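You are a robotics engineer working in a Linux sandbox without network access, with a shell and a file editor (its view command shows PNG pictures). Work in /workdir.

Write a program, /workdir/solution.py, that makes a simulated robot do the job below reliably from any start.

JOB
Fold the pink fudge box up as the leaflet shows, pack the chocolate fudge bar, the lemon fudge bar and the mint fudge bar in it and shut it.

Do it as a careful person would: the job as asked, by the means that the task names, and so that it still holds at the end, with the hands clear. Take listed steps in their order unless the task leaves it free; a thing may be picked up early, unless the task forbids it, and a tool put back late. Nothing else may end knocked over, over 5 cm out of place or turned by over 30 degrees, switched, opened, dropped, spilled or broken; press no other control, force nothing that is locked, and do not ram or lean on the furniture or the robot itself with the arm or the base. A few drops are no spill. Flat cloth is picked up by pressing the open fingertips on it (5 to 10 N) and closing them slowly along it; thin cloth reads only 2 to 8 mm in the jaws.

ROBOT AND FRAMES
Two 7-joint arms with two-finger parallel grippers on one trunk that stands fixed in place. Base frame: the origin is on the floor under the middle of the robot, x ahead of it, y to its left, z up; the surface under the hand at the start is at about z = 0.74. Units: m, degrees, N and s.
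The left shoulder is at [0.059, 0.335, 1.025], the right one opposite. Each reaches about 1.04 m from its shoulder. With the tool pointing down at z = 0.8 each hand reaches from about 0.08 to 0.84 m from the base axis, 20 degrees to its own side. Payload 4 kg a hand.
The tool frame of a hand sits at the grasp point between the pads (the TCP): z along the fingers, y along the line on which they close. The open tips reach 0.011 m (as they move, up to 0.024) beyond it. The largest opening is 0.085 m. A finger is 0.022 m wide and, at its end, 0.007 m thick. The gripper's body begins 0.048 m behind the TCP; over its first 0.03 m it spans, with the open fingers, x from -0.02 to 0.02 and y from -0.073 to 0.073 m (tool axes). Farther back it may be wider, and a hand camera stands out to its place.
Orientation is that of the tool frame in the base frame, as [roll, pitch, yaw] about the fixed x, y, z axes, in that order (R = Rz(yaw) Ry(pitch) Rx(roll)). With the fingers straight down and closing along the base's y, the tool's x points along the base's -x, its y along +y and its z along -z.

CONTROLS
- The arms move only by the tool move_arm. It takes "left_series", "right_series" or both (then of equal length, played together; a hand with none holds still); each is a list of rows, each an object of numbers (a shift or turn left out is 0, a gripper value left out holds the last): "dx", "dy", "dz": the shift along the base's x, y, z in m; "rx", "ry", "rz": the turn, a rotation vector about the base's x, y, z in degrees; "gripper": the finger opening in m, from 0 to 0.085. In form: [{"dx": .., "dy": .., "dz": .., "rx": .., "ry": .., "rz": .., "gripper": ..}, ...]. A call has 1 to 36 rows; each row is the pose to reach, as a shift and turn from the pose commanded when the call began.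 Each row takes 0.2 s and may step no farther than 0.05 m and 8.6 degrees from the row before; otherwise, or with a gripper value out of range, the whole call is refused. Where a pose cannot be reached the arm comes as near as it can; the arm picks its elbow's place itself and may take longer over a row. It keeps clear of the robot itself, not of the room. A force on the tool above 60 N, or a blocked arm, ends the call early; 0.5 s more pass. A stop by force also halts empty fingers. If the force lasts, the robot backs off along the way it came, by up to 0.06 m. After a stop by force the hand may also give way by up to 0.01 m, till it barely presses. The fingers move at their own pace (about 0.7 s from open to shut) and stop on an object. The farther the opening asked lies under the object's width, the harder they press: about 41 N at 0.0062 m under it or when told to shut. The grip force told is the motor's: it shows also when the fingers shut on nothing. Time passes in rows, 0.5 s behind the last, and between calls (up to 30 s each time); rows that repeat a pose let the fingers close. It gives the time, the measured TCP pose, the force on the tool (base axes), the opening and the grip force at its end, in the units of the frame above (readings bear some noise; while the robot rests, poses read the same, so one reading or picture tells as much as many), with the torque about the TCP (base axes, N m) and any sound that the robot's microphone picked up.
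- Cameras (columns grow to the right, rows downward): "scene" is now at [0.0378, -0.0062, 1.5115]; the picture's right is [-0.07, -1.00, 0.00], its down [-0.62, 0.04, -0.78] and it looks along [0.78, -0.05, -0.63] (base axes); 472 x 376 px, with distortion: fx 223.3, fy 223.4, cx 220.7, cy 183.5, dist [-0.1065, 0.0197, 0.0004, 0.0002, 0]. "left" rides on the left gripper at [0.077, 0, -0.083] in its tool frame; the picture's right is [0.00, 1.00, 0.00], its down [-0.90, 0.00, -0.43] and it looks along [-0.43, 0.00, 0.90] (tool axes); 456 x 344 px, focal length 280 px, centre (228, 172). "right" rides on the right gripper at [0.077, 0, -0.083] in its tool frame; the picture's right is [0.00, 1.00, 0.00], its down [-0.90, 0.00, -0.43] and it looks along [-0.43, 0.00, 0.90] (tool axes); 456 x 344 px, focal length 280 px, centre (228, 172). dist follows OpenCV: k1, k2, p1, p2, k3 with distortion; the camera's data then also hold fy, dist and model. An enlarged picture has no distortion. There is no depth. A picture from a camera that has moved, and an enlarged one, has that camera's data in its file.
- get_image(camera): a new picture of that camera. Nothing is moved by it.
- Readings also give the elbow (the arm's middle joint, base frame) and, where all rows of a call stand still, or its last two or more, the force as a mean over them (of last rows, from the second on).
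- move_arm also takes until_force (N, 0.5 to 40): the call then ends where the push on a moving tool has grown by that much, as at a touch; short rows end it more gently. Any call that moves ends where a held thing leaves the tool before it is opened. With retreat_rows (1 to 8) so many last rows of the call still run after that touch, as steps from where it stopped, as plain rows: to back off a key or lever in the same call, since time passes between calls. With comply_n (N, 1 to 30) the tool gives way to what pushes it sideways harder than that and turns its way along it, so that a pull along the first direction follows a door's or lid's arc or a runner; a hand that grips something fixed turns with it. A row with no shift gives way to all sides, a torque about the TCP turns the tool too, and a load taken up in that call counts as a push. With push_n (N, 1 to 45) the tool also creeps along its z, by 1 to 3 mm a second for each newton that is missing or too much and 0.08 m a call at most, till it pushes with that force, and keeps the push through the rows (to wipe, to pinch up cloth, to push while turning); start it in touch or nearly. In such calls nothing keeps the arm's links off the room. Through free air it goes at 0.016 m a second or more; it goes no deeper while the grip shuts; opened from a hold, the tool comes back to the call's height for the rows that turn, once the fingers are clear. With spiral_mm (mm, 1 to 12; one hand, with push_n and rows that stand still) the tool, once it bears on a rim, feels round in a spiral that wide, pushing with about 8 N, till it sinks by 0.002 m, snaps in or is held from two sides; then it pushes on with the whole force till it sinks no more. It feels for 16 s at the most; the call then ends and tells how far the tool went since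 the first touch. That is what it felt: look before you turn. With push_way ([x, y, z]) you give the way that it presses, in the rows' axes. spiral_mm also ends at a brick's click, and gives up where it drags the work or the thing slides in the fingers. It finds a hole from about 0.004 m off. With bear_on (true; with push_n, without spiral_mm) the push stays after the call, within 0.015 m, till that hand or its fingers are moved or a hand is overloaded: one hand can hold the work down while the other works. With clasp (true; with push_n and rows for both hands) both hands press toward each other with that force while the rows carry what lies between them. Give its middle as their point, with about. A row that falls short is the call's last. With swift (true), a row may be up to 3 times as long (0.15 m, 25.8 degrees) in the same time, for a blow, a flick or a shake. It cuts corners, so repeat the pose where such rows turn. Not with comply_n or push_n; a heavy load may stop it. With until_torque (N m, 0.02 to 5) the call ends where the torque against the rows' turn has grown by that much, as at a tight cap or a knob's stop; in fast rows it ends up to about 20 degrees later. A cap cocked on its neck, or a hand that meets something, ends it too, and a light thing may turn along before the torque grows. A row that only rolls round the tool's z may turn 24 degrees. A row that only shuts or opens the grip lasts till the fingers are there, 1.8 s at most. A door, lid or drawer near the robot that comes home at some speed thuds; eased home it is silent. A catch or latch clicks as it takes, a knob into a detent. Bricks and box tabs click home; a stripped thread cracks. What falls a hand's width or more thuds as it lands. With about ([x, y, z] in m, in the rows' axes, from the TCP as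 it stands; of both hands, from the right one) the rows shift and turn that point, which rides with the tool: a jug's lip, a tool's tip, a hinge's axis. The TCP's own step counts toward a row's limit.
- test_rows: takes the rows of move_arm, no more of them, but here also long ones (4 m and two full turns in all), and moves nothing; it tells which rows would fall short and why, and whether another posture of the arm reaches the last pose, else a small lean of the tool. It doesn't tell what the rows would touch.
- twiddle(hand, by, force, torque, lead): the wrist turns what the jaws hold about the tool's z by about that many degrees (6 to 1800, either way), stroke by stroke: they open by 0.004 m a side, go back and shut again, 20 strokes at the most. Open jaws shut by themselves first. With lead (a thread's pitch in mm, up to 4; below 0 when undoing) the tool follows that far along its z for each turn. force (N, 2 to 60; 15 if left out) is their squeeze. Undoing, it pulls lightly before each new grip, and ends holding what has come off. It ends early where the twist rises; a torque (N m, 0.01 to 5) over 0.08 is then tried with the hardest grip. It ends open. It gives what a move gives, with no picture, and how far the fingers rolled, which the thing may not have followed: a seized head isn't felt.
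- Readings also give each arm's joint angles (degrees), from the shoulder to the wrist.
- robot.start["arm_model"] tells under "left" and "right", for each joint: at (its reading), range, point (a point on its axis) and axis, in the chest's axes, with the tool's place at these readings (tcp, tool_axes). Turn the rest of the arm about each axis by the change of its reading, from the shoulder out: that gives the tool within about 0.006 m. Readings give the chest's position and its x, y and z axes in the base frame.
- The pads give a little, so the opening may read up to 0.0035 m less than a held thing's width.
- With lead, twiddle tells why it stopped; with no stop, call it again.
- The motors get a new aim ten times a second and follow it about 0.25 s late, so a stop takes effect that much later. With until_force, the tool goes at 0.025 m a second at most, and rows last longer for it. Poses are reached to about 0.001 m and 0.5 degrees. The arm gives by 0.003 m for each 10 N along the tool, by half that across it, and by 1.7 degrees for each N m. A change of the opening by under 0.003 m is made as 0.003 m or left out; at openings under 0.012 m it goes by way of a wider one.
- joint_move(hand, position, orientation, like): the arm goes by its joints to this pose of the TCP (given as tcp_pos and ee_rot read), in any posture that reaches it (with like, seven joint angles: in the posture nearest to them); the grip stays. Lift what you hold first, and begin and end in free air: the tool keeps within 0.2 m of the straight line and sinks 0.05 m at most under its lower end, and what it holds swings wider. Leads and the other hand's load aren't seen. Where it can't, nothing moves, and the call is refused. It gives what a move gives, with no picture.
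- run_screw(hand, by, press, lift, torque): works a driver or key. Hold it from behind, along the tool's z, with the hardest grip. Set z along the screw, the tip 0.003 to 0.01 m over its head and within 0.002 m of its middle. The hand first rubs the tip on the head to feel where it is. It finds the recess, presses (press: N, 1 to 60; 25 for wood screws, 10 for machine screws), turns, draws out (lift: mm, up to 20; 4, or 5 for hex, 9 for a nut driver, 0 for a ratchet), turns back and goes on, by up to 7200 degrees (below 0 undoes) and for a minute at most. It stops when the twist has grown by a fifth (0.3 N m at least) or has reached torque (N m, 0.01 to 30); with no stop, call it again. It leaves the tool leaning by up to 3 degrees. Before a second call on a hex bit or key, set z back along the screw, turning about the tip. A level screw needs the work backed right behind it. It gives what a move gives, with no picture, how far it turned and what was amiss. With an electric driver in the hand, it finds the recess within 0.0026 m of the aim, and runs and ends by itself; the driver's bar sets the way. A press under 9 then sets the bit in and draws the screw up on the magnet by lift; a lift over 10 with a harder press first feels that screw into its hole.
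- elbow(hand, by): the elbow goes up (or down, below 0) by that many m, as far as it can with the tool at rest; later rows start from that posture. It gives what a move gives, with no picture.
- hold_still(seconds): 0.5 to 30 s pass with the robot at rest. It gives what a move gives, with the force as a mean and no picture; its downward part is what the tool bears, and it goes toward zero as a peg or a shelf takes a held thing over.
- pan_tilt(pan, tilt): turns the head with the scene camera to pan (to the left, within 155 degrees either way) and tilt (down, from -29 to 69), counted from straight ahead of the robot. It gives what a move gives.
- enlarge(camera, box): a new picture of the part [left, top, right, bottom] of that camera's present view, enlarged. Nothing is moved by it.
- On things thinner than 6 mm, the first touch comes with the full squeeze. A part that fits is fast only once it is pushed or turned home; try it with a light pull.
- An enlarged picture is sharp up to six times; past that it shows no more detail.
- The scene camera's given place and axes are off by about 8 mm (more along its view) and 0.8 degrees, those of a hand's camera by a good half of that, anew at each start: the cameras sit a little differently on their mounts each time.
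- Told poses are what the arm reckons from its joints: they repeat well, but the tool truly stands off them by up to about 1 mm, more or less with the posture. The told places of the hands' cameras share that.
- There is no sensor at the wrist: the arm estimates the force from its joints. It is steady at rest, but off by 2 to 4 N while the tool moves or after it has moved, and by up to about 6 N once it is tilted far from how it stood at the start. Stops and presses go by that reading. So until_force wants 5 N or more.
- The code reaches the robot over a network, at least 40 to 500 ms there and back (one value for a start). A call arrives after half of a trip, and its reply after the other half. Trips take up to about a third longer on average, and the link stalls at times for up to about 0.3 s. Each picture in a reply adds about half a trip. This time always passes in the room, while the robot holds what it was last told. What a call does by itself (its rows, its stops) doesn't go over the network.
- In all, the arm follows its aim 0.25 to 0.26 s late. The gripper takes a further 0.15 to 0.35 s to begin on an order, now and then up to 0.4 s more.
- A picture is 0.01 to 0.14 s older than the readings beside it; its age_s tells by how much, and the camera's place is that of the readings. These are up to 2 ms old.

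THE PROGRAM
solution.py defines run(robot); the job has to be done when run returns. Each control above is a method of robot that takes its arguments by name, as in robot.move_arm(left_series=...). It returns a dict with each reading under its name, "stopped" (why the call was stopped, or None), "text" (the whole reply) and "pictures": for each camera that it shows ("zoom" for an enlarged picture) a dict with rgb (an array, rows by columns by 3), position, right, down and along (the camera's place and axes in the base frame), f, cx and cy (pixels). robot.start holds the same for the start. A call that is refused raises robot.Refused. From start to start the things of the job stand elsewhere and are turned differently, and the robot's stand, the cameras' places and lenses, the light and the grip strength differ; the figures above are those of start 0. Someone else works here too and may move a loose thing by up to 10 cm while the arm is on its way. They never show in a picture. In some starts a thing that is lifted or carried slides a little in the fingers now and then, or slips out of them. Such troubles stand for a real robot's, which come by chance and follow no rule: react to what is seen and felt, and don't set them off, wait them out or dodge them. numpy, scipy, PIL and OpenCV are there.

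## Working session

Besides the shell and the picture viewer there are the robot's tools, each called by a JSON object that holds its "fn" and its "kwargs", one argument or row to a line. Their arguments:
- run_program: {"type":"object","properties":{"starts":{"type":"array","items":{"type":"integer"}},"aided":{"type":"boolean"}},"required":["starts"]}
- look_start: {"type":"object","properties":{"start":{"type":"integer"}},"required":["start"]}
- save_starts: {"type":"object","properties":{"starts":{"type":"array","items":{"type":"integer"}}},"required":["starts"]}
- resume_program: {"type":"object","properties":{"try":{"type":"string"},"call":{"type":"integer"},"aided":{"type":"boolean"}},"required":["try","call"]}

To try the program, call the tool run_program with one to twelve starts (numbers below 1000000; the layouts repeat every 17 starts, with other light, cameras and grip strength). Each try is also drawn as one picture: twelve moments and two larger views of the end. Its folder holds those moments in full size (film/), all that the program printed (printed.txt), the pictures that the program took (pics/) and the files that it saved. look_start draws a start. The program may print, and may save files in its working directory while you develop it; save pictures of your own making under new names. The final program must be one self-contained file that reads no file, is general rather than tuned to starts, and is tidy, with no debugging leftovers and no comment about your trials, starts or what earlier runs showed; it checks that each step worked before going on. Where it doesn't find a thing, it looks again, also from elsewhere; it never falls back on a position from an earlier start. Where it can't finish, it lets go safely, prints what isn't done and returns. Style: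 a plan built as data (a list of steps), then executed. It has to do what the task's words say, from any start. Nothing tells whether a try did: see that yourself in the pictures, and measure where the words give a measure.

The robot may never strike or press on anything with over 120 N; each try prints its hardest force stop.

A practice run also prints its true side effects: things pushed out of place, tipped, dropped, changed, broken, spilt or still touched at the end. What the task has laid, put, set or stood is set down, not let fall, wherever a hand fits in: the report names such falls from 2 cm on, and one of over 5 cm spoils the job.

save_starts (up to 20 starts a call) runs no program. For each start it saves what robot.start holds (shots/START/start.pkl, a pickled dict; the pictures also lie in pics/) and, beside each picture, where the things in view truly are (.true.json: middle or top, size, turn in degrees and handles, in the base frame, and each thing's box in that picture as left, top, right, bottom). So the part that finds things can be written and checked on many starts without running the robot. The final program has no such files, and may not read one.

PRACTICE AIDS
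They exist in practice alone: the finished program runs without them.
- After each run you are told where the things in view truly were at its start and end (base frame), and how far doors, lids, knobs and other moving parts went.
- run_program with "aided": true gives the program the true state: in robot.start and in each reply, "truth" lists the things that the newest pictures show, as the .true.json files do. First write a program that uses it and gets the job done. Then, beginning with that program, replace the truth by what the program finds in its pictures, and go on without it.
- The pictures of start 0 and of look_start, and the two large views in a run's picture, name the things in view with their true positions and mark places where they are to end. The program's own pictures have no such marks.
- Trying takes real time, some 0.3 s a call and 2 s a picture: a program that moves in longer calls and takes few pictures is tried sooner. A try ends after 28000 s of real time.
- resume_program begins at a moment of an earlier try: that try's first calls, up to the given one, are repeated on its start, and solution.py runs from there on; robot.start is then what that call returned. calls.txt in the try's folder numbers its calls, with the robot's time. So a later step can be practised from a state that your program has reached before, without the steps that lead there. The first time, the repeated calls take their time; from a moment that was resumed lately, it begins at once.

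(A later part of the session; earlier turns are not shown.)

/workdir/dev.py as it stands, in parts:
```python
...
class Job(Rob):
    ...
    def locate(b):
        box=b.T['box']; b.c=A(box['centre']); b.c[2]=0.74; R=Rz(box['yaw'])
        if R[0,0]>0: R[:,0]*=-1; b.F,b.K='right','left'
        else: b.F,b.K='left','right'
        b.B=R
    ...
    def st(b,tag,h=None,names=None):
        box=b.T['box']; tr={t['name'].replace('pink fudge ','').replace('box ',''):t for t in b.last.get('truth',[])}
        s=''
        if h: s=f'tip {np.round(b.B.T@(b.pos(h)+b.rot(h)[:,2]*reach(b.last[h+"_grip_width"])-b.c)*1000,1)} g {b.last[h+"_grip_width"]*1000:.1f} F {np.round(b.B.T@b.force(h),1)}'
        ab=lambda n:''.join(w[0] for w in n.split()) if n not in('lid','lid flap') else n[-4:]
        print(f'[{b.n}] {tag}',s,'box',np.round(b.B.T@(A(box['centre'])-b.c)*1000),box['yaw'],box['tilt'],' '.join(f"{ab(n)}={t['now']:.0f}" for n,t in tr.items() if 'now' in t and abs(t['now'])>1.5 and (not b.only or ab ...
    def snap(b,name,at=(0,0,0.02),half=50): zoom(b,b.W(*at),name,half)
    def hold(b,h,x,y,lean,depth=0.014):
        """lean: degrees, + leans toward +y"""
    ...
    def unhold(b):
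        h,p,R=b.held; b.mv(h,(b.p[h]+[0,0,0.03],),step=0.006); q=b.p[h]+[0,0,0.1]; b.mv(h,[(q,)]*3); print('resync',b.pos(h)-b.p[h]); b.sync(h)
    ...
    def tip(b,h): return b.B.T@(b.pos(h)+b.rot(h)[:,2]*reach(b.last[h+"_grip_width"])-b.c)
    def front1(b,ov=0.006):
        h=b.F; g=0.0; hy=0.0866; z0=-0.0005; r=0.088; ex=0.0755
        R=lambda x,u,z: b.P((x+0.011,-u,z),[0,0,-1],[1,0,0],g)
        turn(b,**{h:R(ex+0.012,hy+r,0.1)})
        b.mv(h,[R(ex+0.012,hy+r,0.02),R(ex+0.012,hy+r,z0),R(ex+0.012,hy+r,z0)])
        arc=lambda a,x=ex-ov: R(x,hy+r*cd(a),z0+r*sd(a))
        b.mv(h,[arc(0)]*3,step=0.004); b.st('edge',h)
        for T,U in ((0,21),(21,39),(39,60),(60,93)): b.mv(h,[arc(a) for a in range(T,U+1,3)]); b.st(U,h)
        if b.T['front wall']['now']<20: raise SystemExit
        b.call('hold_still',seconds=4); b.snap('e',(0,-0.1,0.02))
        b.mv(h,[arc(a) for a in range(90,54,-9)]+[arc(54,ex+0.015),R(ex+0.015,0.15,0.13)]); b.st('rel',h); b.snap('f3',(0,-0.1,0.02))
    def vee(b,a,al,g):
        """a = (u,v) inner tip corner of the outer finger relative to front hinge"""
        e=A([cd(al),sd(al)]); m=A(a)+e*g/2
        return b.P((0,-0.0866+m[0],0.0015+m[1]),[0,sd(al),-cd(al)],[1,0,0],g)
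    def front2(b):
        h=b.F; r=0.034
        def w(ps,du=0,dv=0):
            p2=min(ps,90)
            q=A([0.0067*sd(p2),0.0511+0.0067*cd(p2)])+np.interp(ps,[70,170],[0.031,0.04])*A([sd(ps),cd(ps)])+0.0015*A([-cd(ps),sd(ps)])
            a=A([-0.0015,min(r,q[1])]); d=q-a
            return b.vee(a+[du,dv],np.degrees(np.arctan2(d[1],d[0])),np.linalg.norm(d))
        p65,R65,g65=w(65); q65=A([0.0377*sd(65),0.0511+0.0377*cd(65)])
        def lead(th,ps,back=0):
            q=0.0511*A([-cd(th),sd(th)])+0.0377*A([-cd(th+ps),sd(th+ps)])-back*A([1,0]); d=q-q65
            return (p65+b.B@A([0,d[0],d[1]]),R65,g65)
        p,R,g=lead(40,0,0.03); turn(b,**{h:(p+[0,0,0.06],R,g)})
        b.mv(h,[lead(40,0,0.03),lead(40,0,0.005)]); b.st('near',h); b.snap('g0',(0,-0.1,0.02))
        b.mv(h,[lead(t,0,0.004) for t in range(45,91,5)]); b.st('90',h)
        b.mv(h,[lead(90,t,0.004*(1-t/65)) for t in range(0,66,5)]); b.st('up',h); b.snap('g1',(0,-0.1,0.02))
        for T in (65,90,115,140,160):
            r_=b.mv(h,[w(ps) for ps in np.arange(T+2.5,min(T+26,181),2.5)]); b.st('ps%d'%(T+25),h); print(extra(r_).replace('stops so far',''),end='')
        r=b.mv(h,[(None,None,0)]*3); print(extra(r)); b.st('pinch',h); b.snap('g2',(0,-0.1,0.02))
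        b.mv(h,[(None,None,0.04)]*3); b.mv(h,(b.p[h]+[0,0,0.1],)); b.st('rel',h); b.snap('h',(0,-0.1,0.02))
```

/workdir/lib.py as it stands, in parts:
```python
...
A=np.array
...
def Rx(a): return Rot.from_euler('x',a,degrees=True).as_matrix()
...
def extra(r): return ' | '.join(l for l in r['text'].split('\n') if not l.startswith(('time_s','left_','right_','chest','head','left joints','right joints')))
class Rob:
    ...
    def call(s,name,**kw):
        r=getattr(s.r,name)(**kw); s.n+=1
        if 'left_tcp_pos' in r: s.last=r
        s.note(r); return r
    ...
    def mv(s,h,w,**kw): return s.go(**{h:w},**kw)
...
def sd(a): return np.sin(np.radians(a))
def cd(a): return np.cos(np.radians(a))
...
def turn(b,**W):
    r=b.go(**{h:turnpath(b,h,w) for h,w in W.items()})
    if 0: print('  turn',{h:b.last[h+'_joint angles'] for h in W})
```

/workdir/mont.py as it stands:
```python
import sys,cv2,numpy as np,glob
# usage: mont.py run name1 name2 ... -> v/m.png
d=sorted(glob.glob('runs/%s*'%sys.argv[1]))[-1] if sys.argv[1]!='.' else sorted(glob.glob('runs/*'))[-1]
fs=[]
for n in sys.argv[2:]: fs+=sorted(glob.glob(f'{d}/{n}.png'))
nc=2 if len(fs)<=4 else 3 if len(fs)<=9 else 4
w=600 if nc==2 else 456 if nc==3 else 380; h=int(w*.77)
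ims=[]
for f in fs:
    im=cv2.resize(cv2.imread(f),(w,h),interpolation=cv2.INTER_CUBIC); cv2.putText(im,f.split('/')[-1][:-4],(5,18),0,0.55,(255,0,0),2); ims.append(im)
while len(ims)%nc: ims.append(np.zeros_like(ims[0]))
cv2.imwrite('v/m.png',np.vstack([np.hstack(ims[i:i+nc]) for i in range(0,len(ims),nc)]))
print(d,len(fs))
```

{"fn": "resume_program", "kwargs": {
  "try": "runs/029_start16",
  "call": 47,
  "aided": true
}}

```text
start 16: the program ran to its end; ended at 178 s after 8 calls; force stops 0; side effects: fudge box is still touched; picture: runs/032_start16/film.png
truly, at the start (base frame, m): pink fudge box middle [0.571, -0.003, 0.741], turned 173.0 degrees; chocolate fudge bar middle [0.808, 0.163, 0.753], turned -80.0 degrees; pink fudge box inside top [0.571, -0.005, 0.743], turned 173.0 degrees; lemon fudge bar middle [0.806, 0.007, 0.753], turned -93.0 degrees; mint fudge bar middle [0.805, -0.129, 0.753], turned -101.0 degrees; pink fudge box inner wall middle [0.593, 0.165, 0.741], turned to -0.0 degrees (shut 90.0, open 0.0); pink fudge box wall top middle [0.589, 0.137, 0.741], turned to -0.0 degrees (shut 90.0, open 0.0); pink fudge box right front ear middle [0.479, 0.123, 0.741], turned to -0.0 degrees (shut 90.0, open 0.0); pink fudge box front wall middle [0.586, 0.109, 0.741], turned to -0.0 degrees (shut 90.0, open 0.0); letter o tile middle [0.678, 0.493, 0.753], turned -81.0 degrees; pink fudge box right lid wing middle [0.446, -0.211, 0.741], turned to 0.0 degrees (shut 90.0, open 0.0); pink fudge box right back ear middle [0.451, -0.1, 0.741], turned to 0.0 degrees (shut 90.0, open 0.0); pink fudge box left front ear middle [0.692, 0.095, 0.741], turned to -0.0 degrees (shut 90.0, open 0.0); pink fudge box lid middle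 [0.543, -0.22, 0.741], turned to 0.0 degrees (shut 90.0, open 0.0); letter t tile middle [0.743, 0.493, 0.753], turned -81.0 degrees; pink fudge box back wall middle [0.557, -0.114, 0.741], turned to -0.0 degrees (shut 90.0, open 0.0)
truly, at the end (base frame, m): pink fudge box middle [0.578, -0.002, 0.741], turned 171.0 degrees; chocolate fudge bar middle [0.808, 0.163, 0.753], turned -80.0 degrees; pink fudge box inside top [0.578, -0.004, 0.743], turned 171.0 degrees; lemon fudge bar middle [0.806, 0.007, 0.753], turned -93.0 degrees; mint fudge bar middle [0.805, -0.129, 0.753], turned -101.0 degrees; pink fudge box right back ear middle [0.509, -0.075, 0.77], turned to 90.5 degrees (shut 90.0, open 0.0); pink fudge box left back ear middle [0.621, -0.096, 0.771], turned to 83.6 degrees (shut 90.0, open 0.0); pink fudge box back wall middle [0.561, -0.113, 0.742], turned to 0.3 degrees (shut 90.0, open 0.0); pink fudge box right front ear middle [0.536, 0.089, 0.771], turned to 89.4 degrees (shut 90.0, open 0.0); pink fudge box right side middle [0.494, 0.011, 0.767], turned to 82.3 degrees (shut 90.0, open 0.0); pink fudge box left side middle [0.663, -0.015, 0.767], turned to 80.6 degrees (shut 90.0, open 0.0); pink fudge box left front ear middle [0.647, 0.072, 0.771], turned to 87.7 degrees (shut 90.0, open 0.0); pink fudge box front wall middle [0.595, 0.109, 0.742], turned to 0.2 degrees (shut 90.0, open 0.0); pink fudge box wall top middle [0.6, 0.137, 0.742], turned to 1.1 degrees (shut 90.0, open 0.0); pink fudge box inner wall middle [0.604, 0.166, 0.743], turned to 1.1 degrees (shut 90.0, open 0.0); pink fudge box lid middle [0.544, -0.219, 0.742], turned to -0.3 degrees (shut 90.0, open 0.0)
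truly, parts that move: pink fudge box inner wall turns from 90 (shut) to 0 (open) degrees: -0 at the start, -0 to 1.1 on the way, 1.1 at the end; pink fudge box wall top turns from 90 (shut) to 0 (open) degrees: -0 at the start, -0.1 to 1.1 on the way, 1.1 at the end; pink fudge box right front ear turns from 90 (shut) to 0 (open) degrees: -0 at the start, -0 to 89.5 on the way, 89.4 at the end; pink fudge box front wall turns from 90 (shut) to 0 (open) degrees: -0 at the start, -0 to 0.2 on the way, 0.2 at the end; pink fudge box right lid wing turns from 90 (shut) to 0 (open) degrees: 0 at the start, 0 to 0 on the way, 0 at the end; pink fudge box right back ear turns from 90 (shut) to 0 (open) degrees: 0 at the start, 0 to 90.5 on the way, 90.5 at the end; pink fudge box left front ear turns from 90 (shut) to 0 (open) degrees: -0 at the start, -0 to 87.8 on the way, 87.7 at the end; pink fudge box lid turns from 90 (shut) to 0 (open) degrees: 0 at the start, -0.3 to 0 on the way, -0.3 at the end
[4] edge tip [  83.3 -175.6    0.3] g 0.0 F [ 6.7 -3.   5.2] box [-2. -0.  1.] 171.0 0 rs=82 ls=81
[5] 21 tip [  79.8 -168.6   31.4] g 0.0 F [-1.4 -2.6 -0.3] box [-3. -0.  1.] 171.0 0 rs=82 ls=81
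[6] 39 tip [  79.6 -154.5   55.3] g 0.0 F [-1.7 -1.7 -0.4] box [-3. -0.  1.] 171.0 0 rs=82 ls=81
[7] 60 tip [  79.5 -130.6   76.1] g 0.0 F [-1.1 -2.2  0.2] box [-3. -0.  1.] 171.0 0 rs=82 ls=81
[8] 93 tip [ 79.8 -81.6  87.9] g 0.0 F [-1.9 -1.1  0.3] box [-3. -0.  1.] 171.0 0 rs=82 ls=81
```

```bash
cd /workdir
python3 - <<'E'
s=open('dev.py').read()
a=s.index("    def front1"); e=s.index("    def vee")
s=s[:a]+'''    def front1(b,amax=80):
        h=b.K; lean=35; b.locate()
        def P(a,g,up=0):
            M=Rx(a); o=A([0,-0.0866,0.0015])
            z=M@A([0,-sd(lean),-cd(lean)]); t=o+M@(A([0.0826,-0.025,0.02])-o)+[0,0,0.002*min(1,a/10)+up]
            p,R,_=b.P(t,z,M@A([0,-1,0]),0); return p,R,g
        turn(b,**{h:P(0,0.04,0.09)})
        b.mv(h,[P(0,0.04),P(0,0.04),P(0,0),P(0,0)]); b.st('grip',h)
        b.mv(h,[P(a,0) for a in range(0,amax+1,5)]); b.call('hold_still',seconds=5); b.st('top',h); b.snap('e',(0,-0.1,0.05),80)
        b.mv(h,[P(a,0) for a in range(amax,-1,-5)]+[P(0,0),P(0,0.04),P(0,0.04),P(0,0.04,0.09)]); b.st('rel',h); b.snap('f3',(0,-0.1,0.02))
'''+s[e:]
open('dev.py','w').write(s)
E
cat > solution.py <<'E'
import sys
sys.path.insert(0,'/workdir')
from dev import *
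def run(robot):
    b=Job(robot); b.held=(b.K,0,0); b.only=('fw','wt','iw','rs','ls','bw')
    b.unhold(); b.front1(); b.locate(); b.hold(b.K,0,0.02,25); b.locate(); b.front2(); b.unhold(); b.st('end')
E
```

```text
(no output)
```

{"fn": "resume_program", "kwargs": {
  "try": "runs/029_start16",
  "call": 47,
  "aided": true
}}

```text
start 16: the program crashed; ended at 175 s after 6 calls; force stops 0; side effects: fudge box right side is still touched; picture: runs/033_start16/film.png
truly, at the start (base frame, m): pink fudge box middle [0.571, -0.003, 0.741], turned 173.0 degrees; chocolate fudge bar middle [0.808, 0.163, 0.753], turned -80.0 degrees; pink fudge box inside top [0.571, -0.005, 0.743], turned 173.0 degrees; lemon fudge bar middle [0.806, 0.007, 0.753], turned -93.0 degrees; mint fudge bar middle [0.805, -0.129, 0.753], turned -101.0 degrees; pink fudge box inner wall middle [0.593, 0.165, 0.741], turned to -0.0 degrees (shut 90.0, open 0.0); pink fudge box wall top middle [0.589, 0.137, 0.741], turned to -0.0 degrees (shut 90.0, open 0.0); pink fudge box right front ear middle [0.479, 0.123, 0.741], turned to -0.0 degrees (shut 90.0, open 0.0); pink fudge box front wall middle [0.586, 0.109, 0.741], turned to -0.0 degrees (shut 90.0, open 0.0); letter o tile middle [0.678, 0.493, 0.753], turned -81.0 degrees; pink fudge box right lid wing middle [0.446, -0.211, 0.741], turned to 0.0 degrees (shut 90.0, open 0.0); pink fudge box right back ear middle [0.451, -0.1, 0.741], turned to 0.0 degrees (shut 90.0, open 0.0); pink fudge box left front ear middle [0.692, 0.095, 0.741], turned to -0.0 degrees (shut 90.0, open 0.0); pink fudge box lid middle [0.543, -0.22, 0.741], turned to 0.0 degrees (shut 90.0, open 0.0); letter t tile middle [0.743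, 0.493, 0.753], turned -81.0 degrees; pink fudge box back wall middle [0.557, -0.114, 0.741], turned to -0.0 degrees (shut 90.0, open 0.0)
truly, at the end (base frame, m): pink fudge box middle [0.576, 0.021, 0.805], turned 171.0 degrees; chocolate fudge bar middle [0.808, 0.163, 0.753], turned -80.0 degrees; pink fudge box inside top [0.576, 0.021, 0.807], turned 171.0 degrees; lemon fudge bar middle [0.806, 0.007, 0.753], turned -93.0 degrees; mint fudge bar middle [0.805, -0.129, 0.753], turned -101.0 degrees; pink fudge box right side middle [0.497, 0.051, 0.823], turned to 89.6 degrees (shut 90.0, open 0.0); pink fudge box right front ear middle [0.536, 0.107, 0.766], turned to 88.6 degrees (shut 90.0, open 0.0); pink fudge box right back ear middle [0.517, -0.013, 0.88], turned to 90.5 degrees (shut 90.0, open 0.0); pink fudge box front wall middle [0.589, 0.109, 0.743], turned to 39.2 degrees (shut 90.0, open 0.0); pink fudge box wall top middle [0.593, 0.137, 0.742], turned to 3.0 degrees (shut 90.0, open 0.0); pink fudge box back wall middle [0.563, -0.06, 0.881], turned to -2.6 degrees (shut 90.0, open 0.0); pink fudge box left front ear middle [0.644, 0.094, 0.768], turned to 86.9 degrees (shut 90.0, open 0.0); pink fudge box inner wall middle [0.597, 0.165, 0.742], turned to 1.5 degrees (shut 90.0, open 0.0); pink fudge box left side middle [0.663, 0.026, 0.823], turned to 80.6 degrees (shut 90.0, open 0.0); pink fudge box left back ear middle [0.626, -0.029, 0.886], turned to 83.5 degrees (shut 90.0, open 0.0); pink fudge box right lid wing middle [0.455, -0.13, 0.951], turned to 0.1 degrees (shut 90.0, open 0.0)
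truly, parts that move: pink fudge box inner wall turns from 90 (shut) to 0 (open) degrees: -0 at the start, -0 to 1.5 on the way, 1.5 at the end; pink fudge box wall top turns from 90 (shut) to 0 (open) degrees: -0 at the start, -0 to 3 on the way, 3 at the end; pink fudge box right front ear turns from 90 (shut) to 0 (open) degrees: -0 at the start, -0 to 89.5 on the way, 88.6 at the end; pink fudge box front wall turns from 90 (shut) to 0 (open) degrees: -0 at the start, -0 to 39.2 on the way, 39.2 at the end; pink fudge box right lid wing turns from 90 (shut) to 0 (open) degrees: 0 at the start, 0 to 0.1 on the way, 0.1 at the end; pink fudge box right back ear turns from 90 (shut) to 0 (open) degrees: 0 at the start, 0 to 90.5 on the way, 90.5 at the end; pink fudge box left front ear turns from 90 (shut) to 0 (open) degrees: -0 at the start, -0 to 87.8 on the way, 86.9 at the end; pink fudge box lid turns from 90 (shut) to 0 (open) degrees: 0 at the start, -0.3 to 0 on the way, -0 at the end
resync [-0.0042 -0.0013 -0.021 ]
[5] grip tip [ 82.5 -25.1  19.7] g 2.7 F [ 4.9 -1.  -2.6] box [1. 0. 2.] 172.0 0 rs=90 ls=81
  OFF right [-0.007  -0.0506  0.0004] right hand out of reach, approached as far as the arm can: row 11 (row 11: the arm would meet the other arm; short by 0.009 m and 6.0 degrees)
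Traceback (most recent call last):
  File "solution.py", line 6, in run
    b.unhold(); b.front1(); b.locate(); b.hold(b.K,0,0.02,25); b.locate(); b.front2(); b.unhold(); b.st('end')
                ~~~~~~~~^^
  File "/workdir/dev.py", line 62, in front1
    b.mv(h,[P(a,0) for a in range(0,amax+1,5)]); b.call('hold_still',seconds=5); b.st('top',h); b.snap('e',(0,-0.1,0.05),80)
    ~~~~^^^^^^^^^^^^^^^^^^^^^^^^^^^^^^^^^^^^^^^
  File "/workdir/lib.py", line 86, in mv
    def mv(s,h,w,**kw): return s.go(**{h:w},**kw)
                               ~~~~^^^^^^^^^^^^^^
  File "/workdir/lib.py", line 75, in go
    if s.strict and e>0.01: raise RuntimeError('short')
                            ^^^^^^^^^^^^^^^^^^^^^^^^^^^
RuntimeError: short
```

```bash
cd /workdir && sed -i 's/b.unhold(); b.front1()/b.unhold(); b.park(b.F,-0.42); b.front1()/' solution.py
```

```text
(no output)
```

{"fn": "resume_program", "kwargs": {
  "try": "runs/029_start16",
  "call": 47,
  "aided": true
}}

```text
start 16: the program crashed; ended at 180 s after 8 calls; force stops 0; side effects: fudge box right side is still touched; picture: runs/034_start16/film.png
truly, at the start (base frame, m): pink fudge box middle [0.571, -0.003, 0.741], turned 173.0 degrees; chocolate fudge bar middle [0.808, 0.163, 0.753], turned -80.0 degrees; pink fudge box inside top [0.571, -0.005, 0.743], turned 173.0 degrees; lemon fudge bar middle [0.806, 0.007, 0.753], turned -93.0 degrees; mint fudge bar middle [0.805, -0.129, 0.753], turned -101.0 degrees; pink fudge box inner wall middle [0.593, 0.165, 0.741], turned to -0.0 degrees (shut 90.0, open 0.0); pink fudge box wall top middle [0.589, 0.137, 0.741], turned to -0.0 degrees (shut 90.0, open 0.0); pink fudge box right front ear middle [0.479, 0.123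, 0.741], turned to -0.0 degrees (shut 90.0, open 0.0); pink fudge box front wall middle [0.586, 0.109, 0.741], turned to -0.0 degrees (shut 90.0, open 0.0); letter o tile middle [0.678, 0.493, 0.753], turned -81.0 degrees; pink fudge box right lid wing middle [0.446, -0.211, 0.741], turned to 0.0 degrees (shut 90.0, open 0.0); pink fudge box right back ear middle [0.451, -0.1, 0.741], turned to 0.0 degrees (shut 90.0, open 0.0); pink fudge box left front ear middle [0.692, 0.095, 0.741], turned to -0.0 degrees (shut 90.0, open 0.0); pink fudge box lid middle [0.543, -0.22, 0.741], turned to 0.0 degrees (shut 90.0, open 0.0); letter t tile middle [0.743, 0.493, 0.753], turned -81.0 degrees; pink fudge box back wall middle [0.557, -0.114, 0.741], turned to -0.0 degrees (shut 90.0, open 0.0)
truly, at the end (base frame, m): pink fudge box middle [0.579, 0.044, 0.82], turned 171.0 degrees; chocolate fudge bar middle [0.808, 0.163, 0.753], turned -80.0 degrees; pink fudge box inside top [0.579, 0.044, 0.822], turned 171.0 degrees; lemon fudge bar middle [0.806, 0.007, 0.753], turned -93.0 degrees; mint fudge bar middle [0.805, -0.129, 0.753], turned -101.0 degrees; pink fudge box right side middle [0.502, 0.078, 0.832], turned to 89.6 degrees (shut 90.0, open 0.0); pink fudge box right front ear middle [0.537, 0.113, 0.758], turned to 88.3 degrees (shut 90.0, open 0.0); pink fudge box right back ear middle [0.524, 0.036, 0.905], turned to 90.5 degrees (shut 90.0, open 0.0); pink fudge box front wall middle [0.589, 0.109, 0.743], turned to 59.8 degrees (shut 90.0, open 0.0); pink fudge box wall top middle [0.593, 0.138, 0.741], turned to 2.1 degrees (shut 90.0, open 0.0); pink fudge box inner wall middle [0.598, 0.166, 0.742], turned to 1.4 degrees (shut 90.0, open 0.0); pink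 fudge box back wall middle [0.571, -0.009, 0.919], turned to -2.4 degrees (shut 90.0, open 0.0); pink fudge box left front ear middle [0.645, 0.101, 0.759], turned to 86.6 degrees (shut 90.0, open 0.0); pink fudge box left side middle [0.667, 0.053, 0.832], turned to 80.6 degrees (shut 90.0, open 0.0); pink fudge box left back ear middle [0.634, 0.021, 0.91], turned to 83.5 degrees (shut 90.0, open 0.0); letter o tile middle [0.678, 0.493, 0.753], turned -81.0 degrees
truly, parts that move: pink fudge box inner wall turns from 90 (shut) to 0 (open) degrees: -0 at the start, -0 to 1.4 on the way, 1.4 at the end; pink fudge box wall top turns from 90 (shut) to 0 (open) degrees: -0 at the start, -0 to 2.1 on the way, 2.1 at the end; pink fudge box right front ear turns from 90 (shut) to 0 (open) degrees: -0 at the start, -0 to 89.5 on the way, 88.3 at the end; pink fudge box front wall turns from 90 (shut) to 0 (open) degrees: -0 at the start, -0 to 59.9 on the way, 59.8 at the end; pink fudge box right lid wing turns from 90 (shut) to 0 (open) degrees: 0 at the start, 0 to 0 on the way, 0 at the end; pink fudge box right back ear turns from 90 (shut) to 0 (open) degrees: 0 at the start, 0 to 90.5 on the way, 90.5 at the end; pink fudge box left front ear turns from 90 (shut) to 0 (open) degrees: -0 at the start, -0 to 87.8 on the way, 86.6 at the end; pink fudge box lid turns from 90 (shut) to 0 (open) degrees: 0 at the start, -0.3 to 0 on the way, -0 at the end
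resync [-0.0038 -0.0009 -0.0202]
[7] grip tip [ 82.2 -24.6  19.2] g 2.7 F [ 5.5 -0.7 -1.2] box [1. 0. 2.] 172.0 0 rs=90 ls=81
  OFF right [-0.0028 -0.0243  0.0036] right hand out of reach, approached as far as the arm can: row 14 (row 14: joint 4, 6 at its end (1 is at the shoulder); short by 0.004 m and 3.0 degrees)
Traceback (most recent call last):
  File "solution.py", line 6, in run
    b.unhold(); b.park(b.F,-0.42); b.front1(); b.locate(); b.hold(b.K,0,0.02,25); b.locate(); b.front2(); b.unhold(); b.st('end')
                                   ~~~~~~~~^^
  File "/workdir/dev.py", line 62, in front1
    b.mv(h,[P(a,0) for a in range(0,amax+1,5)]); b.call('hold_still',seconds=5); b.st('top',h); b.snap('e',(0,-0.1,0.05),80)
    ~~~~^^^^^^^^^^^^^^^^^^^^^^^^^^^^^^^^^^^^^^^
  File "/workdir/lib.py", line 86, in mv
    def mv(s,h,w,**kw): return s.go(**{h:w},**kw)
                               ~~~~^^^^^^^^^^^^^^
  File "/workdir/lib.py", line 75, in go
    if s.strict and e>0.01: raise RuntimeError('short')
                            ^^^^^^^^^^^^^^^^^^^^^^^^^^^
RuntimeError: short
```

```bash
cd /workdir && python3 - <<'E'
s=open('dev.py').read()
s=s.replace("h=b.K; lean=35; b.locate()","h=b.F; lean=10; b.locate()").replace("M@A([0,-1,0]),0); return","M@A([0,1,0]),0); return").replace("def front1(b,amax=80)","def front1(b,amax=75)")
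open('dev.py','w').write(s)
E
sed -i 's/b.park(b.F,-0.42)/b.mv(b.K,(b.W(0.12,0.42,0.25),))/' solution.py
```

```text
(no output)
```

{"fn": "resume_program", "kwargs": {
  "try": "runs/029_start16",
  "call": 47,
  "aided": true
}}

```text
start 16: the program ran to its end; ended at 265 s after 33 calls; force stops 0; side effects: none; picture: runs/035_start16/film.png
truly, at the start (base frame, m): pink fudge box middle [0.571, -0.003, 0.741], turned 173.0 degrees; chocolate fudge bar middle [0.808, 0.163, 0.753], turned -80.0 degrees; pink fudge box inside top [0.571, -0.005, 0.743], turned 173.0 degrees; lemon fudge bar middle [0.806, 0.007, 0.753], turned -93.0 degrees; mint fudge bar middle [0.805, -0.129, 0.753], turned -101.0 degrees; pink fudge box inner wall middle [0.593, 0.165, 0.741], turned to -0.0 degrees (shut 90.0, open 0.0); pink fudge box wall top middle [0.589, 0.137, 0.741], turned to -0.0 degrees (shut 90.0, open 0.0); pink fudge box right front ear middle [0.479, 0.123, 0.741], turned to -0.0 degrees (shut 90.0, open 0.0); pink fudge box front wall middle [0.586, 0.109, 0.741], turned to -0.0 degrees (shut 90.0, open 0.0); letter o tile middle [0.678, 0.493, 0.753], turned -81.0 degrees; pink fudge box right lid wing middle [0.446, -0.211, 0.741], turned to 0.0 degrees (shut 90.0, open 0.0); pink fudge box right back ear middle [0.451, -0.1, 0.741], turned to 0.0 degrees (shut 90.0, open 0.0); pink fudge box left front ear middle [0.692, 0.095, 0.741], turned to -0.0 degrees (shut 90.0, open 0.0); pink fudge box lid middle [0.543, -0.22, 0.741], turned to 0.0 degrees (shut 90.0, open 0.0); letter t tile middle [0.743, 0.493, 0.753], turned -81.0 degrees; pink fudge box back wall middle [0.557, -0.114, 0.741], turned to -0.0 degrees (shut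 90.0, open 0.0)
truly, at the end (base frame, m): pink fudge box middle [0.574, -0.002, 0.741], turned 172.0 degrees; chocolate fudge bar middle [0.808, 0.163, 0.753], turned -80.0 degrees; pink fudge box inside top [0.574, -0.004, 0.743], turned 172.0 degrees; lemon fudge bar middle [0.806, 0.007, 0.753], turned -93.0 degrees; mint fudge bar middle [0.805, -0.129, 0.753], turned -101.0 degrees; pink fudge box inner wall middle [0.591, 0.116, 0.812], turned to 45.0 degrees (shut 90.0, open 0.0); pink fudge box wall top middle [0.591, 0.117, 0.784], turned to 1.5 degrees (shut 90.0, open 0.0); pink fudge box front wall middle [0.588, 0.099, 0.761], turned to 51.1 degrees (shut 90.0, open 0.0); pink fudge box left front ear middle [0.642, 0.074, 0.771], turned to 87.7 degrees (shut 90.0, open 0.0); pink fudge box right front ear middle [0.533, 0.088, 0.769], turned to 89.5 degrees (shut 90.0, open 0.0); pink fudge box right back ear middle [0.509, -0.077, 0.769], turned to 90.4 degrees (shut 90.0, open 0.0); pink fudge box left back ear middle [0.62, -0.096, 0.771], turned to 83.4 degrees (shut 90.0, open 0.0); pink fudge box right side middle [0.492, 0.009, 0.767], turned to 86.7 degrees (shut 90.0, open 0.0); pink fudge box left side middle [0.659, -0.014, 0.767], turned to 80.5 degrees (shut 90.0, open 0.0); pink fudge box back wall middle [0.559, -0.114, 0.742], turned to 0.0 degrees (shut 90.0, open 0.0); pink fudge box lid middle [0.545, -0.22, 0.742], turned to -0.0 degrees (shut 90.0, open 0.0)
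truly, parts that move: pink fudge box inner wall turns from 90 (shut) to 0 (open) degrees: -0 at the start, -11.4 to 78.2 on the way, 45 at the end; pink fudge box wall top turns from 90 (shut) to 0 (open) degrees: -0 at the start, -9.9 to 13.1 on the way, 1.5 at the end; pink fudge box right front ear turns from 90 (shut) to 0 (open) degrees: -0 at the start, -0 to 106.6 on the way, 89.5 at the end; pink fudge box front wall turns from 90 (shut) to 0 (open) degrees: -0 at the start, -0 to 91.2 on the way, 51.1 at the end; pink fudge box right lid wing turns from 90 (shut) to 0 (open) degrees: 0 at the start, 0 to 0.1 on the way, 0.1 at the end; pink fudge box right back ear turns from 90 (shut) to 0 (open) degrees: 0 at the start, 0 to 90.5 on the way, 90.4 at the end; pink fudge box left front ear turns from 90 (shut) to 0 (open) degrees: -0 at the start, -0 to 95 on the way, 87.7 at the end; pink fudge box lid turns from 90 (shut) to 0 (open) degrees: 0 at the start, -0.3 to 0 on the way, -0 at the end
resync [-0.0042 -0.0013 -0.021 ]
[6] grip tip [ 81.8 -24.6  20.1] g 2.7 F [-0.8 -2.3  0. ] box [ 0. -1.  2.] 172.0 0 rs=90 ls=81
[8] top tip [ 82.  -88.6  68.1] g 3.1 F [-3.7 -0.9  1.5] box [  1. -64.  87.] 171.0 75 rs=89 fw=73 wt=2 bw=-2 ls=81
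[10] rel tip [ 82.1 -24.9 112.3] g 40.2 F [ 0.2 -2.3 -0.7] box [1. 0. 2.] 172.0 0 rs=87 fw=39 ls=81
[16] near tip [  -0.  -183.7   47.8] g 49.9 F [  1.7 -10.1   6. ] box [-1. -0.  1.] 172.0 0 iw=2 wt=2 rs=87 ls=81 fw=40
[18] 90 tip [  -0.2 -109.6   77.9] g 53.4 F [-0.4 -3.2  3.6] box [-1. -0.  1.] 172.0 0 iw=7 wt=8 fw=63 rs=87 ls=81
[19] up tip [ -1.8 -75.6  68.9] g 56.2 F [ 3.4 -9.1 23.4] box [-2. -0.  1.] 172.0 0 iw=-11 wt=-10 fw=91 rs=87 ls=81
[21] ps90 tip [ -2.4 -70.5  64. ] g 57.3 F [ 5.2 -8.3 25.9] box [-2. -0.  1.] 172.0 0 fw=91 rs=87 ls=80
[22] ps115 tip [ -2.7 -67.6  58.2] g 57.7 F [ 5.2 -6.3 26.7] box [-2. -0.  1.] 172.0 0 iw=10 wt=10 fw=91 rs=87 ls=80
[23] ps140 tip [ -2.8 -71.4  45.4] g 68.3 F [ 3.1 -4.3 20.9] box [-2. -0.  1.] 172.0 0 iw=44 wt=11 fw=80 rs=87 ls=80
[24] ps165 tip [ -3.1 -81.3  36. ] g 73.3 F [ 1.6 -7.6 18.7] box [-2. -0.  1.] 172.0 0 iw=65 wt=13 fw=67 rs=87 ls=80
[25] ps185 tip [ -3.8 -88.4  31.7] g 73.7 F [ -1.1 -10.3  16.4] box [-3. -0.  1.] 172.0 0 iw=78 fw=59 wt=9 rs=87 ls=80

[26] pinch tip [ -3.9 -88.4  31.6] g 73.7 F [ -1.8 -10.3  15.2] box [-3. -0.  1.] 172.0 0 iw=78 fw=59 wt=9 rs=87 ls=80
  STOP stopped in row 3 (left hand): the held thing left the tool; the comman
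[30] rel tip [ -0.3 -83.1 113.3] g 40.6 F [-0.2 -2.2 -0.1] box [-3. -0.  1.] 172.0 0 iw=45 rs=87 ls=80 fw=51
resync [-0.0011 -0.0008 -0.0211]
[33] end  box [-1. -0.  1.] 172.0 0 iw=45 fw=51 rs=87 ls=80
```

```bash
cd /workdir && python3 mont.py . e g0 g1 g2
```

```text
runs/035_start16 4
```

View /workdir/v/m.png

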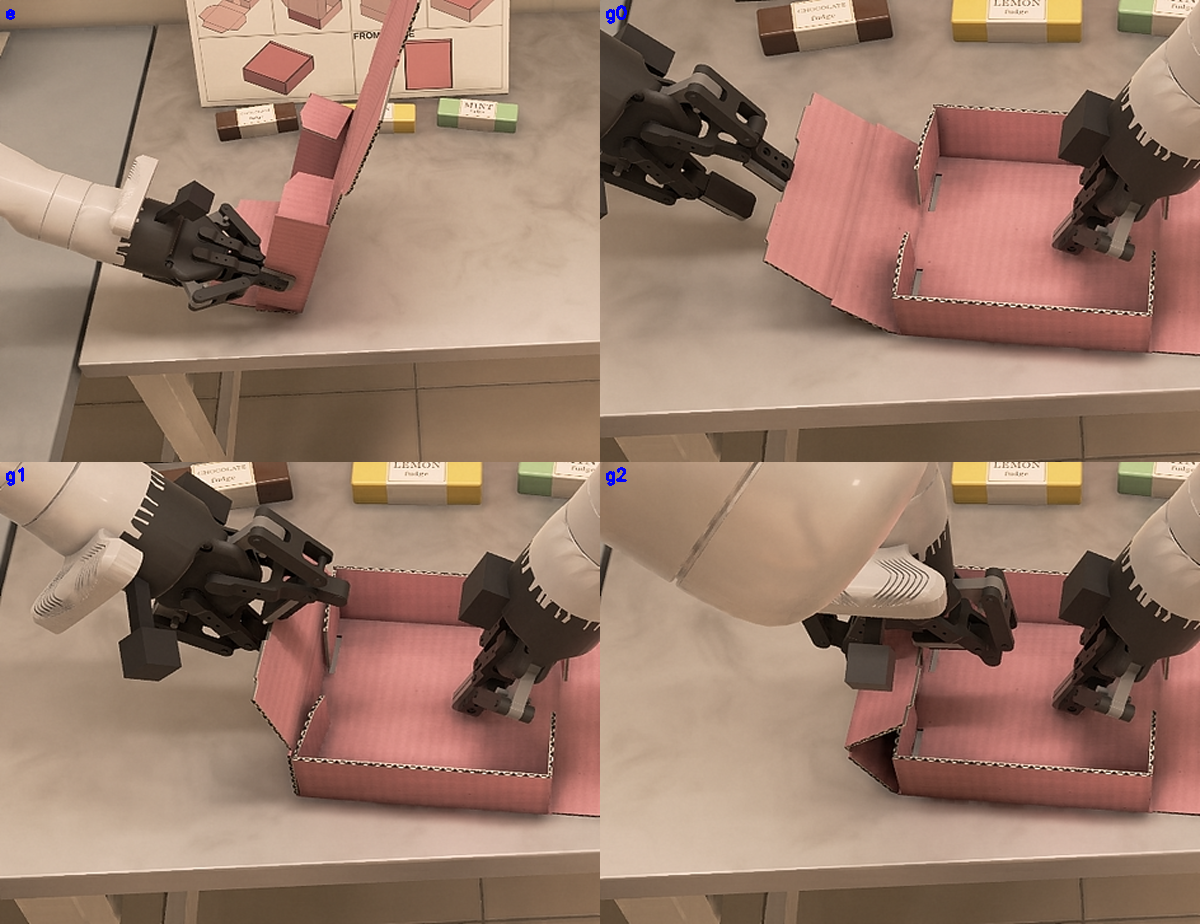

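```bash
cd /workdir
sed -n '55,64p' runs/035_start16/calls.txt; python3 - <<'E'
s=open('dev.py').read()
a=s.index("        p65,R65,g65=w(65)"); e=s.index("        for T in (65,90")
s=s[:a]+'''        turn(b,**{h:w(65,-0.07,0.04)})
        b.mv(h,[w(65,-0.07,0.005),w(65,-0.045,0.005)]); b.st('near',h); b.snap('g0',(0,-0.1,0.02))
        b.mv(h,[w(65,-0.02,0.005),w(65)],step=0.004); b.st('up',h); b.snap('g1',(0,-0.1,0.02))
'''+s[e:]
s=s.replace("    def vee(",'''    def raise_front(b,th0=35):
        h=b.F
        def R(u,v,t):
            z=A([0,sd(t),-cd(t)]); x=A([0,cd(t),sd(t)])
            return b.P(A([0,-0.0866+u,0.0015+v])-0.011*x,z,-x,0.02)
        def arc(th,ps,t,back=0):
            q=0.0511*A([-cd(th),sd(th)])+0.034*A([-cd(th+ps),sd(th+ps)])+0.0015*A([-sd(th+ps),-cd(th+ps)])
            return R(q[0]-back,q[1],t)
        p,Q,g=arc(th0-10,0,35,0.04); turn(b,**{h:(p+[0,0,0.1],Q,g)})
        b.mv(h,[arc(th0-10,0,35,0.04),arc(th0-10,0,35)]); b.st('under',h)
        b.mv(h,[arc(t,0,np.interp(t,[55,90],[35,15])) for t in range(th0-5,91,5)]); b.st('90',h)
        b.mv(h,[arc(90,t,np.interp(t,[0,95],[15,-15])) for t in range(0,46,5)]); b.st('45',h)
        b.mv(h,[arc(90,t,np.interp(t,[0,95],[15,-15])) for t in range(45,96,5)]); b.call('hold_still',seconds=4); b.st('95',h); b.snap('e',(0,-0.1,0.02))
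        b.mv(h,[arc(90,t,np.interp(t,[0,95],[15,-15])) for t in range(90,-1,-10)]+[arc(90,0,15,0.06)]); b.st('rel',h)
    def vee(''')
open('dev.py','w').write(s)
E
cat > solution.py <<'E'
import sys
sys.path.insert(0,'/workdir')
from dev import *
def run(robot):
    b=Job(robot); b.held=(b.K,0,0); b.only=('fw','wt','iw','rs','ls','bw')
    b.raise_front(); b.front2(); b.unhold(); b.st('end')
E
```

```text
55 183.2 s hold_still
56 183.3 s enlarge
57 189.1 s move_arm
58 189.2 s enlarge
59 193.1 s move_arm
60 195.3 s move_arm
61 197.5 s move_arm
62 205.4 s move_arm
63 206.6 s move_arm
64 206.8 s enlarge
```

{"fn": "resume_program", "kwargs": {
  "try": "runs/035_start16",
  "call": 61,
  "aided": true
}}

```text
start 16: the program ran to its end; ended at 254 s after 27 calls; force stops 0; side effects: none; picture: runs/036_start16/film.png
truly, at the start (base frame, m): pink fudge box middle [0.571, -0.003, 0.741], turned 173.0 degrees; chocolate fudge bar middle [0.808, 0.163, 0.753], turned -80.0 degrees; pink fudge box inside top [0.571, -0.005, 0.743], turned 173.0 degrees; lemon fudge bar middle [0.806, 0.007, 0.753], turned -93.0 degrees; mint fudge bar middle [0.805, -0.129, 0.753], turned -101.0 degrees; pink fudge box inner wall middle [0.593, 0.165, 0.741], turned to -0.0 degrees (shut 90.0, open 0.0); pink fudge box wall top middle [0.589, 0.137, 0.741], turned to -0.0 degrees (shut 90.0, open 0.0); pink fudge box right front ear middle [0.479, 0.123, 0.741], turned to -0.0 degrees (shut 90.0, open 0.0); pink fudge box front wall middle [0.586, 0.109, 0.741], turned to -0.0 degrees (shut 90.0, open 0.0); letter o tile middle [0.678, 0.493, 0.753], turned -81.0 degrees; pink fudge box right lid wing middle [0.446, -0.211, 0.741], turned to 0.0 degrees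 (shut 90.0, open 0.0); pink fudge box right back ear middle [0.451, -0.1, 0.741], turned to 0.0 degrees (shut 90.0, open 0.0); pink fudge box left front ear middle [0.692, 0.095, 0.741], turned to -0.0 degrees (shut 90.0, open 0.0); pink fudge box lid middle [0.543, -0.22, 0.741], turned to 0.0 degrees (shut 90.0, open 0.0); letter t tile middle [0.743, 0.493, 0.753], turned -81.0 degrees; pink fudge box back wall middle [0.557, -0.114, 0.741], turned to -0.0 degrees (shut 90.0, open 0.0)
truly, at the end (base frame, m): pink fudge box middle [0.574, -0.002, 0.741], turned 172.0 degrees; chocolate fudge bar middle [0.808, 0.163, 0.753], turned -80.0 degrees; pink fudge box inside top [0.573, -0.004, 0.743], turned 172.0 degrees; lemon fudge bar middle [0.806, 0.007, 0.753], turned -93.0 degrees; mint fudge bar middle [0.805, -0.129, 0.753], turned -101.0 degrees; pink fudge box inner wall middle [0.586, 0.091, 0.8], turned to 43.3 degrees (shut 90.0, open 0.0); pink fudge box wall top middle [0.589, 0.114, 0.785], turned to 56.3 degrees (shut 90.0, open 0.0); pink fudge box front wall middle [0.587, 0.1, 0.762], turned to 51.7 degrees (shut 90.0, open 0.0); pink fudge box left front ear middle [0.638, 0.075, 0.768], turned to 87.7 degrees (shut 90.0, open 0.0); pink fudge box right front ear middle [0.532, 0.088, 0.769], turned to 88.7 degrees (shut 90.0, open 0.0); pink fudge box right back ear middle [0.509, -0.077, 0.768], turned to 90.4 degrees (shut 90.0, open 0.0); pink fudge box left back ear middle [0.616, -0.095, 0.768], turned to 83.4 degrees (shut 90.0, open 0.0); pink fudge box right side middle [0.492, 0.009, 0.767], turned to 87.0 degrees (shut 90.0, open 0.0); pink fudge box left side middle [0.656, -0.013, 0.767], turned to 87.1 degrees (shut 90.0, open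 0.0); pink fudge box back wall middle [0.559, -0.113, 0.741], turned to 0.0 degrees (shut 90.0, open 0.0); pink fudge box lid middle [0.544, -0.219, 0.741], turned to -0.0 degrees (shut 90.0, open 0.0)
truly, parts that move: pink fudge box inner wall turns from 90 (shut) to 0 (open) degrees: -0 at the start, -0 to 77.1 on the way, 43.3 at the end; pink fudge box wall top turns from 90 (shut) to 0 (open) degrees: -0 at the start, -0 to 97.2 on the way, 56.3 at the end; pink fudge box right front ear turns from 90 (shut) to 0 (open) degrees: -0 at the start, -0 to 103.1 on the way, 88.7 at the end; pink fudge box front wall turns from 90 (shut) to 0 (open) degrees: -0 at the start, -0 to 91 on the way, 51.7 at the end; pink fudge box right lid wing turns from 90 (shut) to 0 (open) degrees: 0 at the start, 0 to 0.1 on the way, 0.1 at the end; pink fudge box right back ear turns from 90 (shut) to 0 (open) degrees: 0 at the start, 0 to 90.5 on the way, 90.4 at the end; pink fudge box left front ear turns from 90 (shut) to 0 (open) degrees: -0 at the start, -0 to 98.9 on the way, 87.7 at the end; pink fudge box lid turns from 90 (shut) to 0 (open) degrees: 0 at the start, -0.4 to 0 on the way, -0 at the end
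[3] under tip [   0.2 -173.1   29.2] g 19.9 F [-1.7 -1.7 -1. ] box [-1. -1.  1.] 172.0 0 fw=38 rs=87 ls=81
[4] 90 tip [ -0.2 -98.7  83.7] g 19.9 F [-2.  -3.3 -0.1] box [-1. -1.  1.] 172.0 0 iw=2 wt=3 fw=88 rs=87 ls=81
[5] 45 tip [ -1.1 -76.   79.1] g 19.9 F [ 0.  -6.6  2.7] box [-1. -1.  1.] 172.0 0 iw=12 wt=31 fw=91 rs=87 ls=81
[7] 95 tip [ -1.3 -63.6  57.7] g 19.9 F [-0.  -4.2  4.6] box [-2. -1.  1.] 172.0 0 iw=18 wt=74 fw=91 ls=87 rs=87
[9] rel tip [  -0.4 -159.    83.4] g 19.9 F [-2.  -0.9 -0.4] box [-2. -1.  1.] 172.0 0 iw=7 wt=41 ls=87 rs=87 fw=52
[11] near tip [  -1.3 -115.8   58.6] g 48.8 F [-2.1 -1.7  0.6] box [-2. -1.  1.] 172.0 0 wt=46 iw=7 fw=66 ls=87 rs=87
[13] up tip [ -1.3 -70.9  53. ] g 49.1 F [-0.9 -3.1  1.1] box [-2. -1.  1.] 172.0 0 wt=56 iw=10 fw=90 ls=87 rs=87
[15] ps90 tip [ -1.2 -68.3  46.9] g 46.4 F [-1.5 -1.8  3.9] box [-2. -1.  1.] 172.0 0 wt=73 iw=14 fw=91 ls=88 rs=88
[16] ps115 tip [ -1.1 -68.6  39.1] g 41.0 F [-1.1 -4.   3.9] box [-2. -1.  1.] 172.0 0 wt=93 iw=18 fw=91 ls=90 rs=90
  STOP stopped in row 10 (left hand): the held thing left the tool; the comma
[18] ps140 tip [ -1.3 -73.4  27.5] g 33.9 F [-1.3 -1.1  1.7] box [-2. -1.  1.] 172.0 0 wt=97 iw=38 fw=89 ls=90 rs=90
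[19] ps165 tip [ -0.8 -79.1  19.1] g 21.8 F [-1.1  2.1  6.8] box [-3. -1.  1.] 172.0 0 wt=97 iw=62 fw=89 ls=90 rs=90
[20] ps185 tip [ -1.  -80.3  19.4] g 19.5 F [ 1.1  3.3 10.6] box [-3. -1.  1.] 172.0 0 wt=88 iw=75 fw=89 ls=90 rs=90

[21] pinch tip [ -1.  -80.5  19.4] g 19.1 F [ 1.   3.4 10.4] box [-3. -1.  1.] 172.0 0 wt=87 iw=77 fw=89 ls=90 rs=90
[24] rel tip [ -0.7 -86.  115.4] g 40.6 F [-0.9 -1.4  0.1] box [-3. -1.  1.] 172.0 0 iw=43 ls=87 rs=87 wt=56 fw=52
resync [-0.0016 -0.0004 -0.0208]
[27] end  box [-1. -0.  1.] 172.0 0 iw=43 wt=56 fw=52 rs=87 ls=87
```

```bash
cd /workdir
cat > solution.py <<'E'
import sys
sys.path.insert(0,'/workdir')
from dev import *
def run(robot):
    b=Job(robot); b.held=(b.K,0,0); b.only=('fw','wt','iw','rs','ls','bw'); h=b.F
    def w(ps,a):
        q=A([0.0067,0.0511])+a*A([sd(ps),cd(ps)])+0.0015*A([-cd(ps),sd(ps)])
        return b.vee((-0.0015,q[1]),0,q[0]+0.0015)
    b.mv(h,[w(145,0.041),w(150,0.043),w(155,0.044),w(155,0.044)]); b.st('155',h)
    for i,g in enumerate((0.024,0.020,0.016,0.012,0.008,0.0)):
        p=b.vee((-0.0015,0.012+0.003*(i+1)),0,max(g,0.0095))
        r=b.mv(h,[(p[0],p[1],None),(p[0],p[1],g),(p[0],p[1],g)]); b.st(g,h); print(extra(r))
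    b.snap('g2',(0,-0.1,0.02))
    p=b.vee((-0.0015,0.012),0,0.0095); r=b.mv(h,[(p[0],p[1],None)]*3,step=0.004); b.st('down',h); print(extra(r))
    r=b.mv(h,[(None,None,0.012)]*3); b.st('open',h); print(extra(r))
    b.mv(h,[(None,None,0.04)]*3); b.mv(h,(b.p[h]+[0,0,0.1],)); b.st('rel',h); b.snap('h',(0,-0.1,0.02))
E
```

```text
(no output)
```

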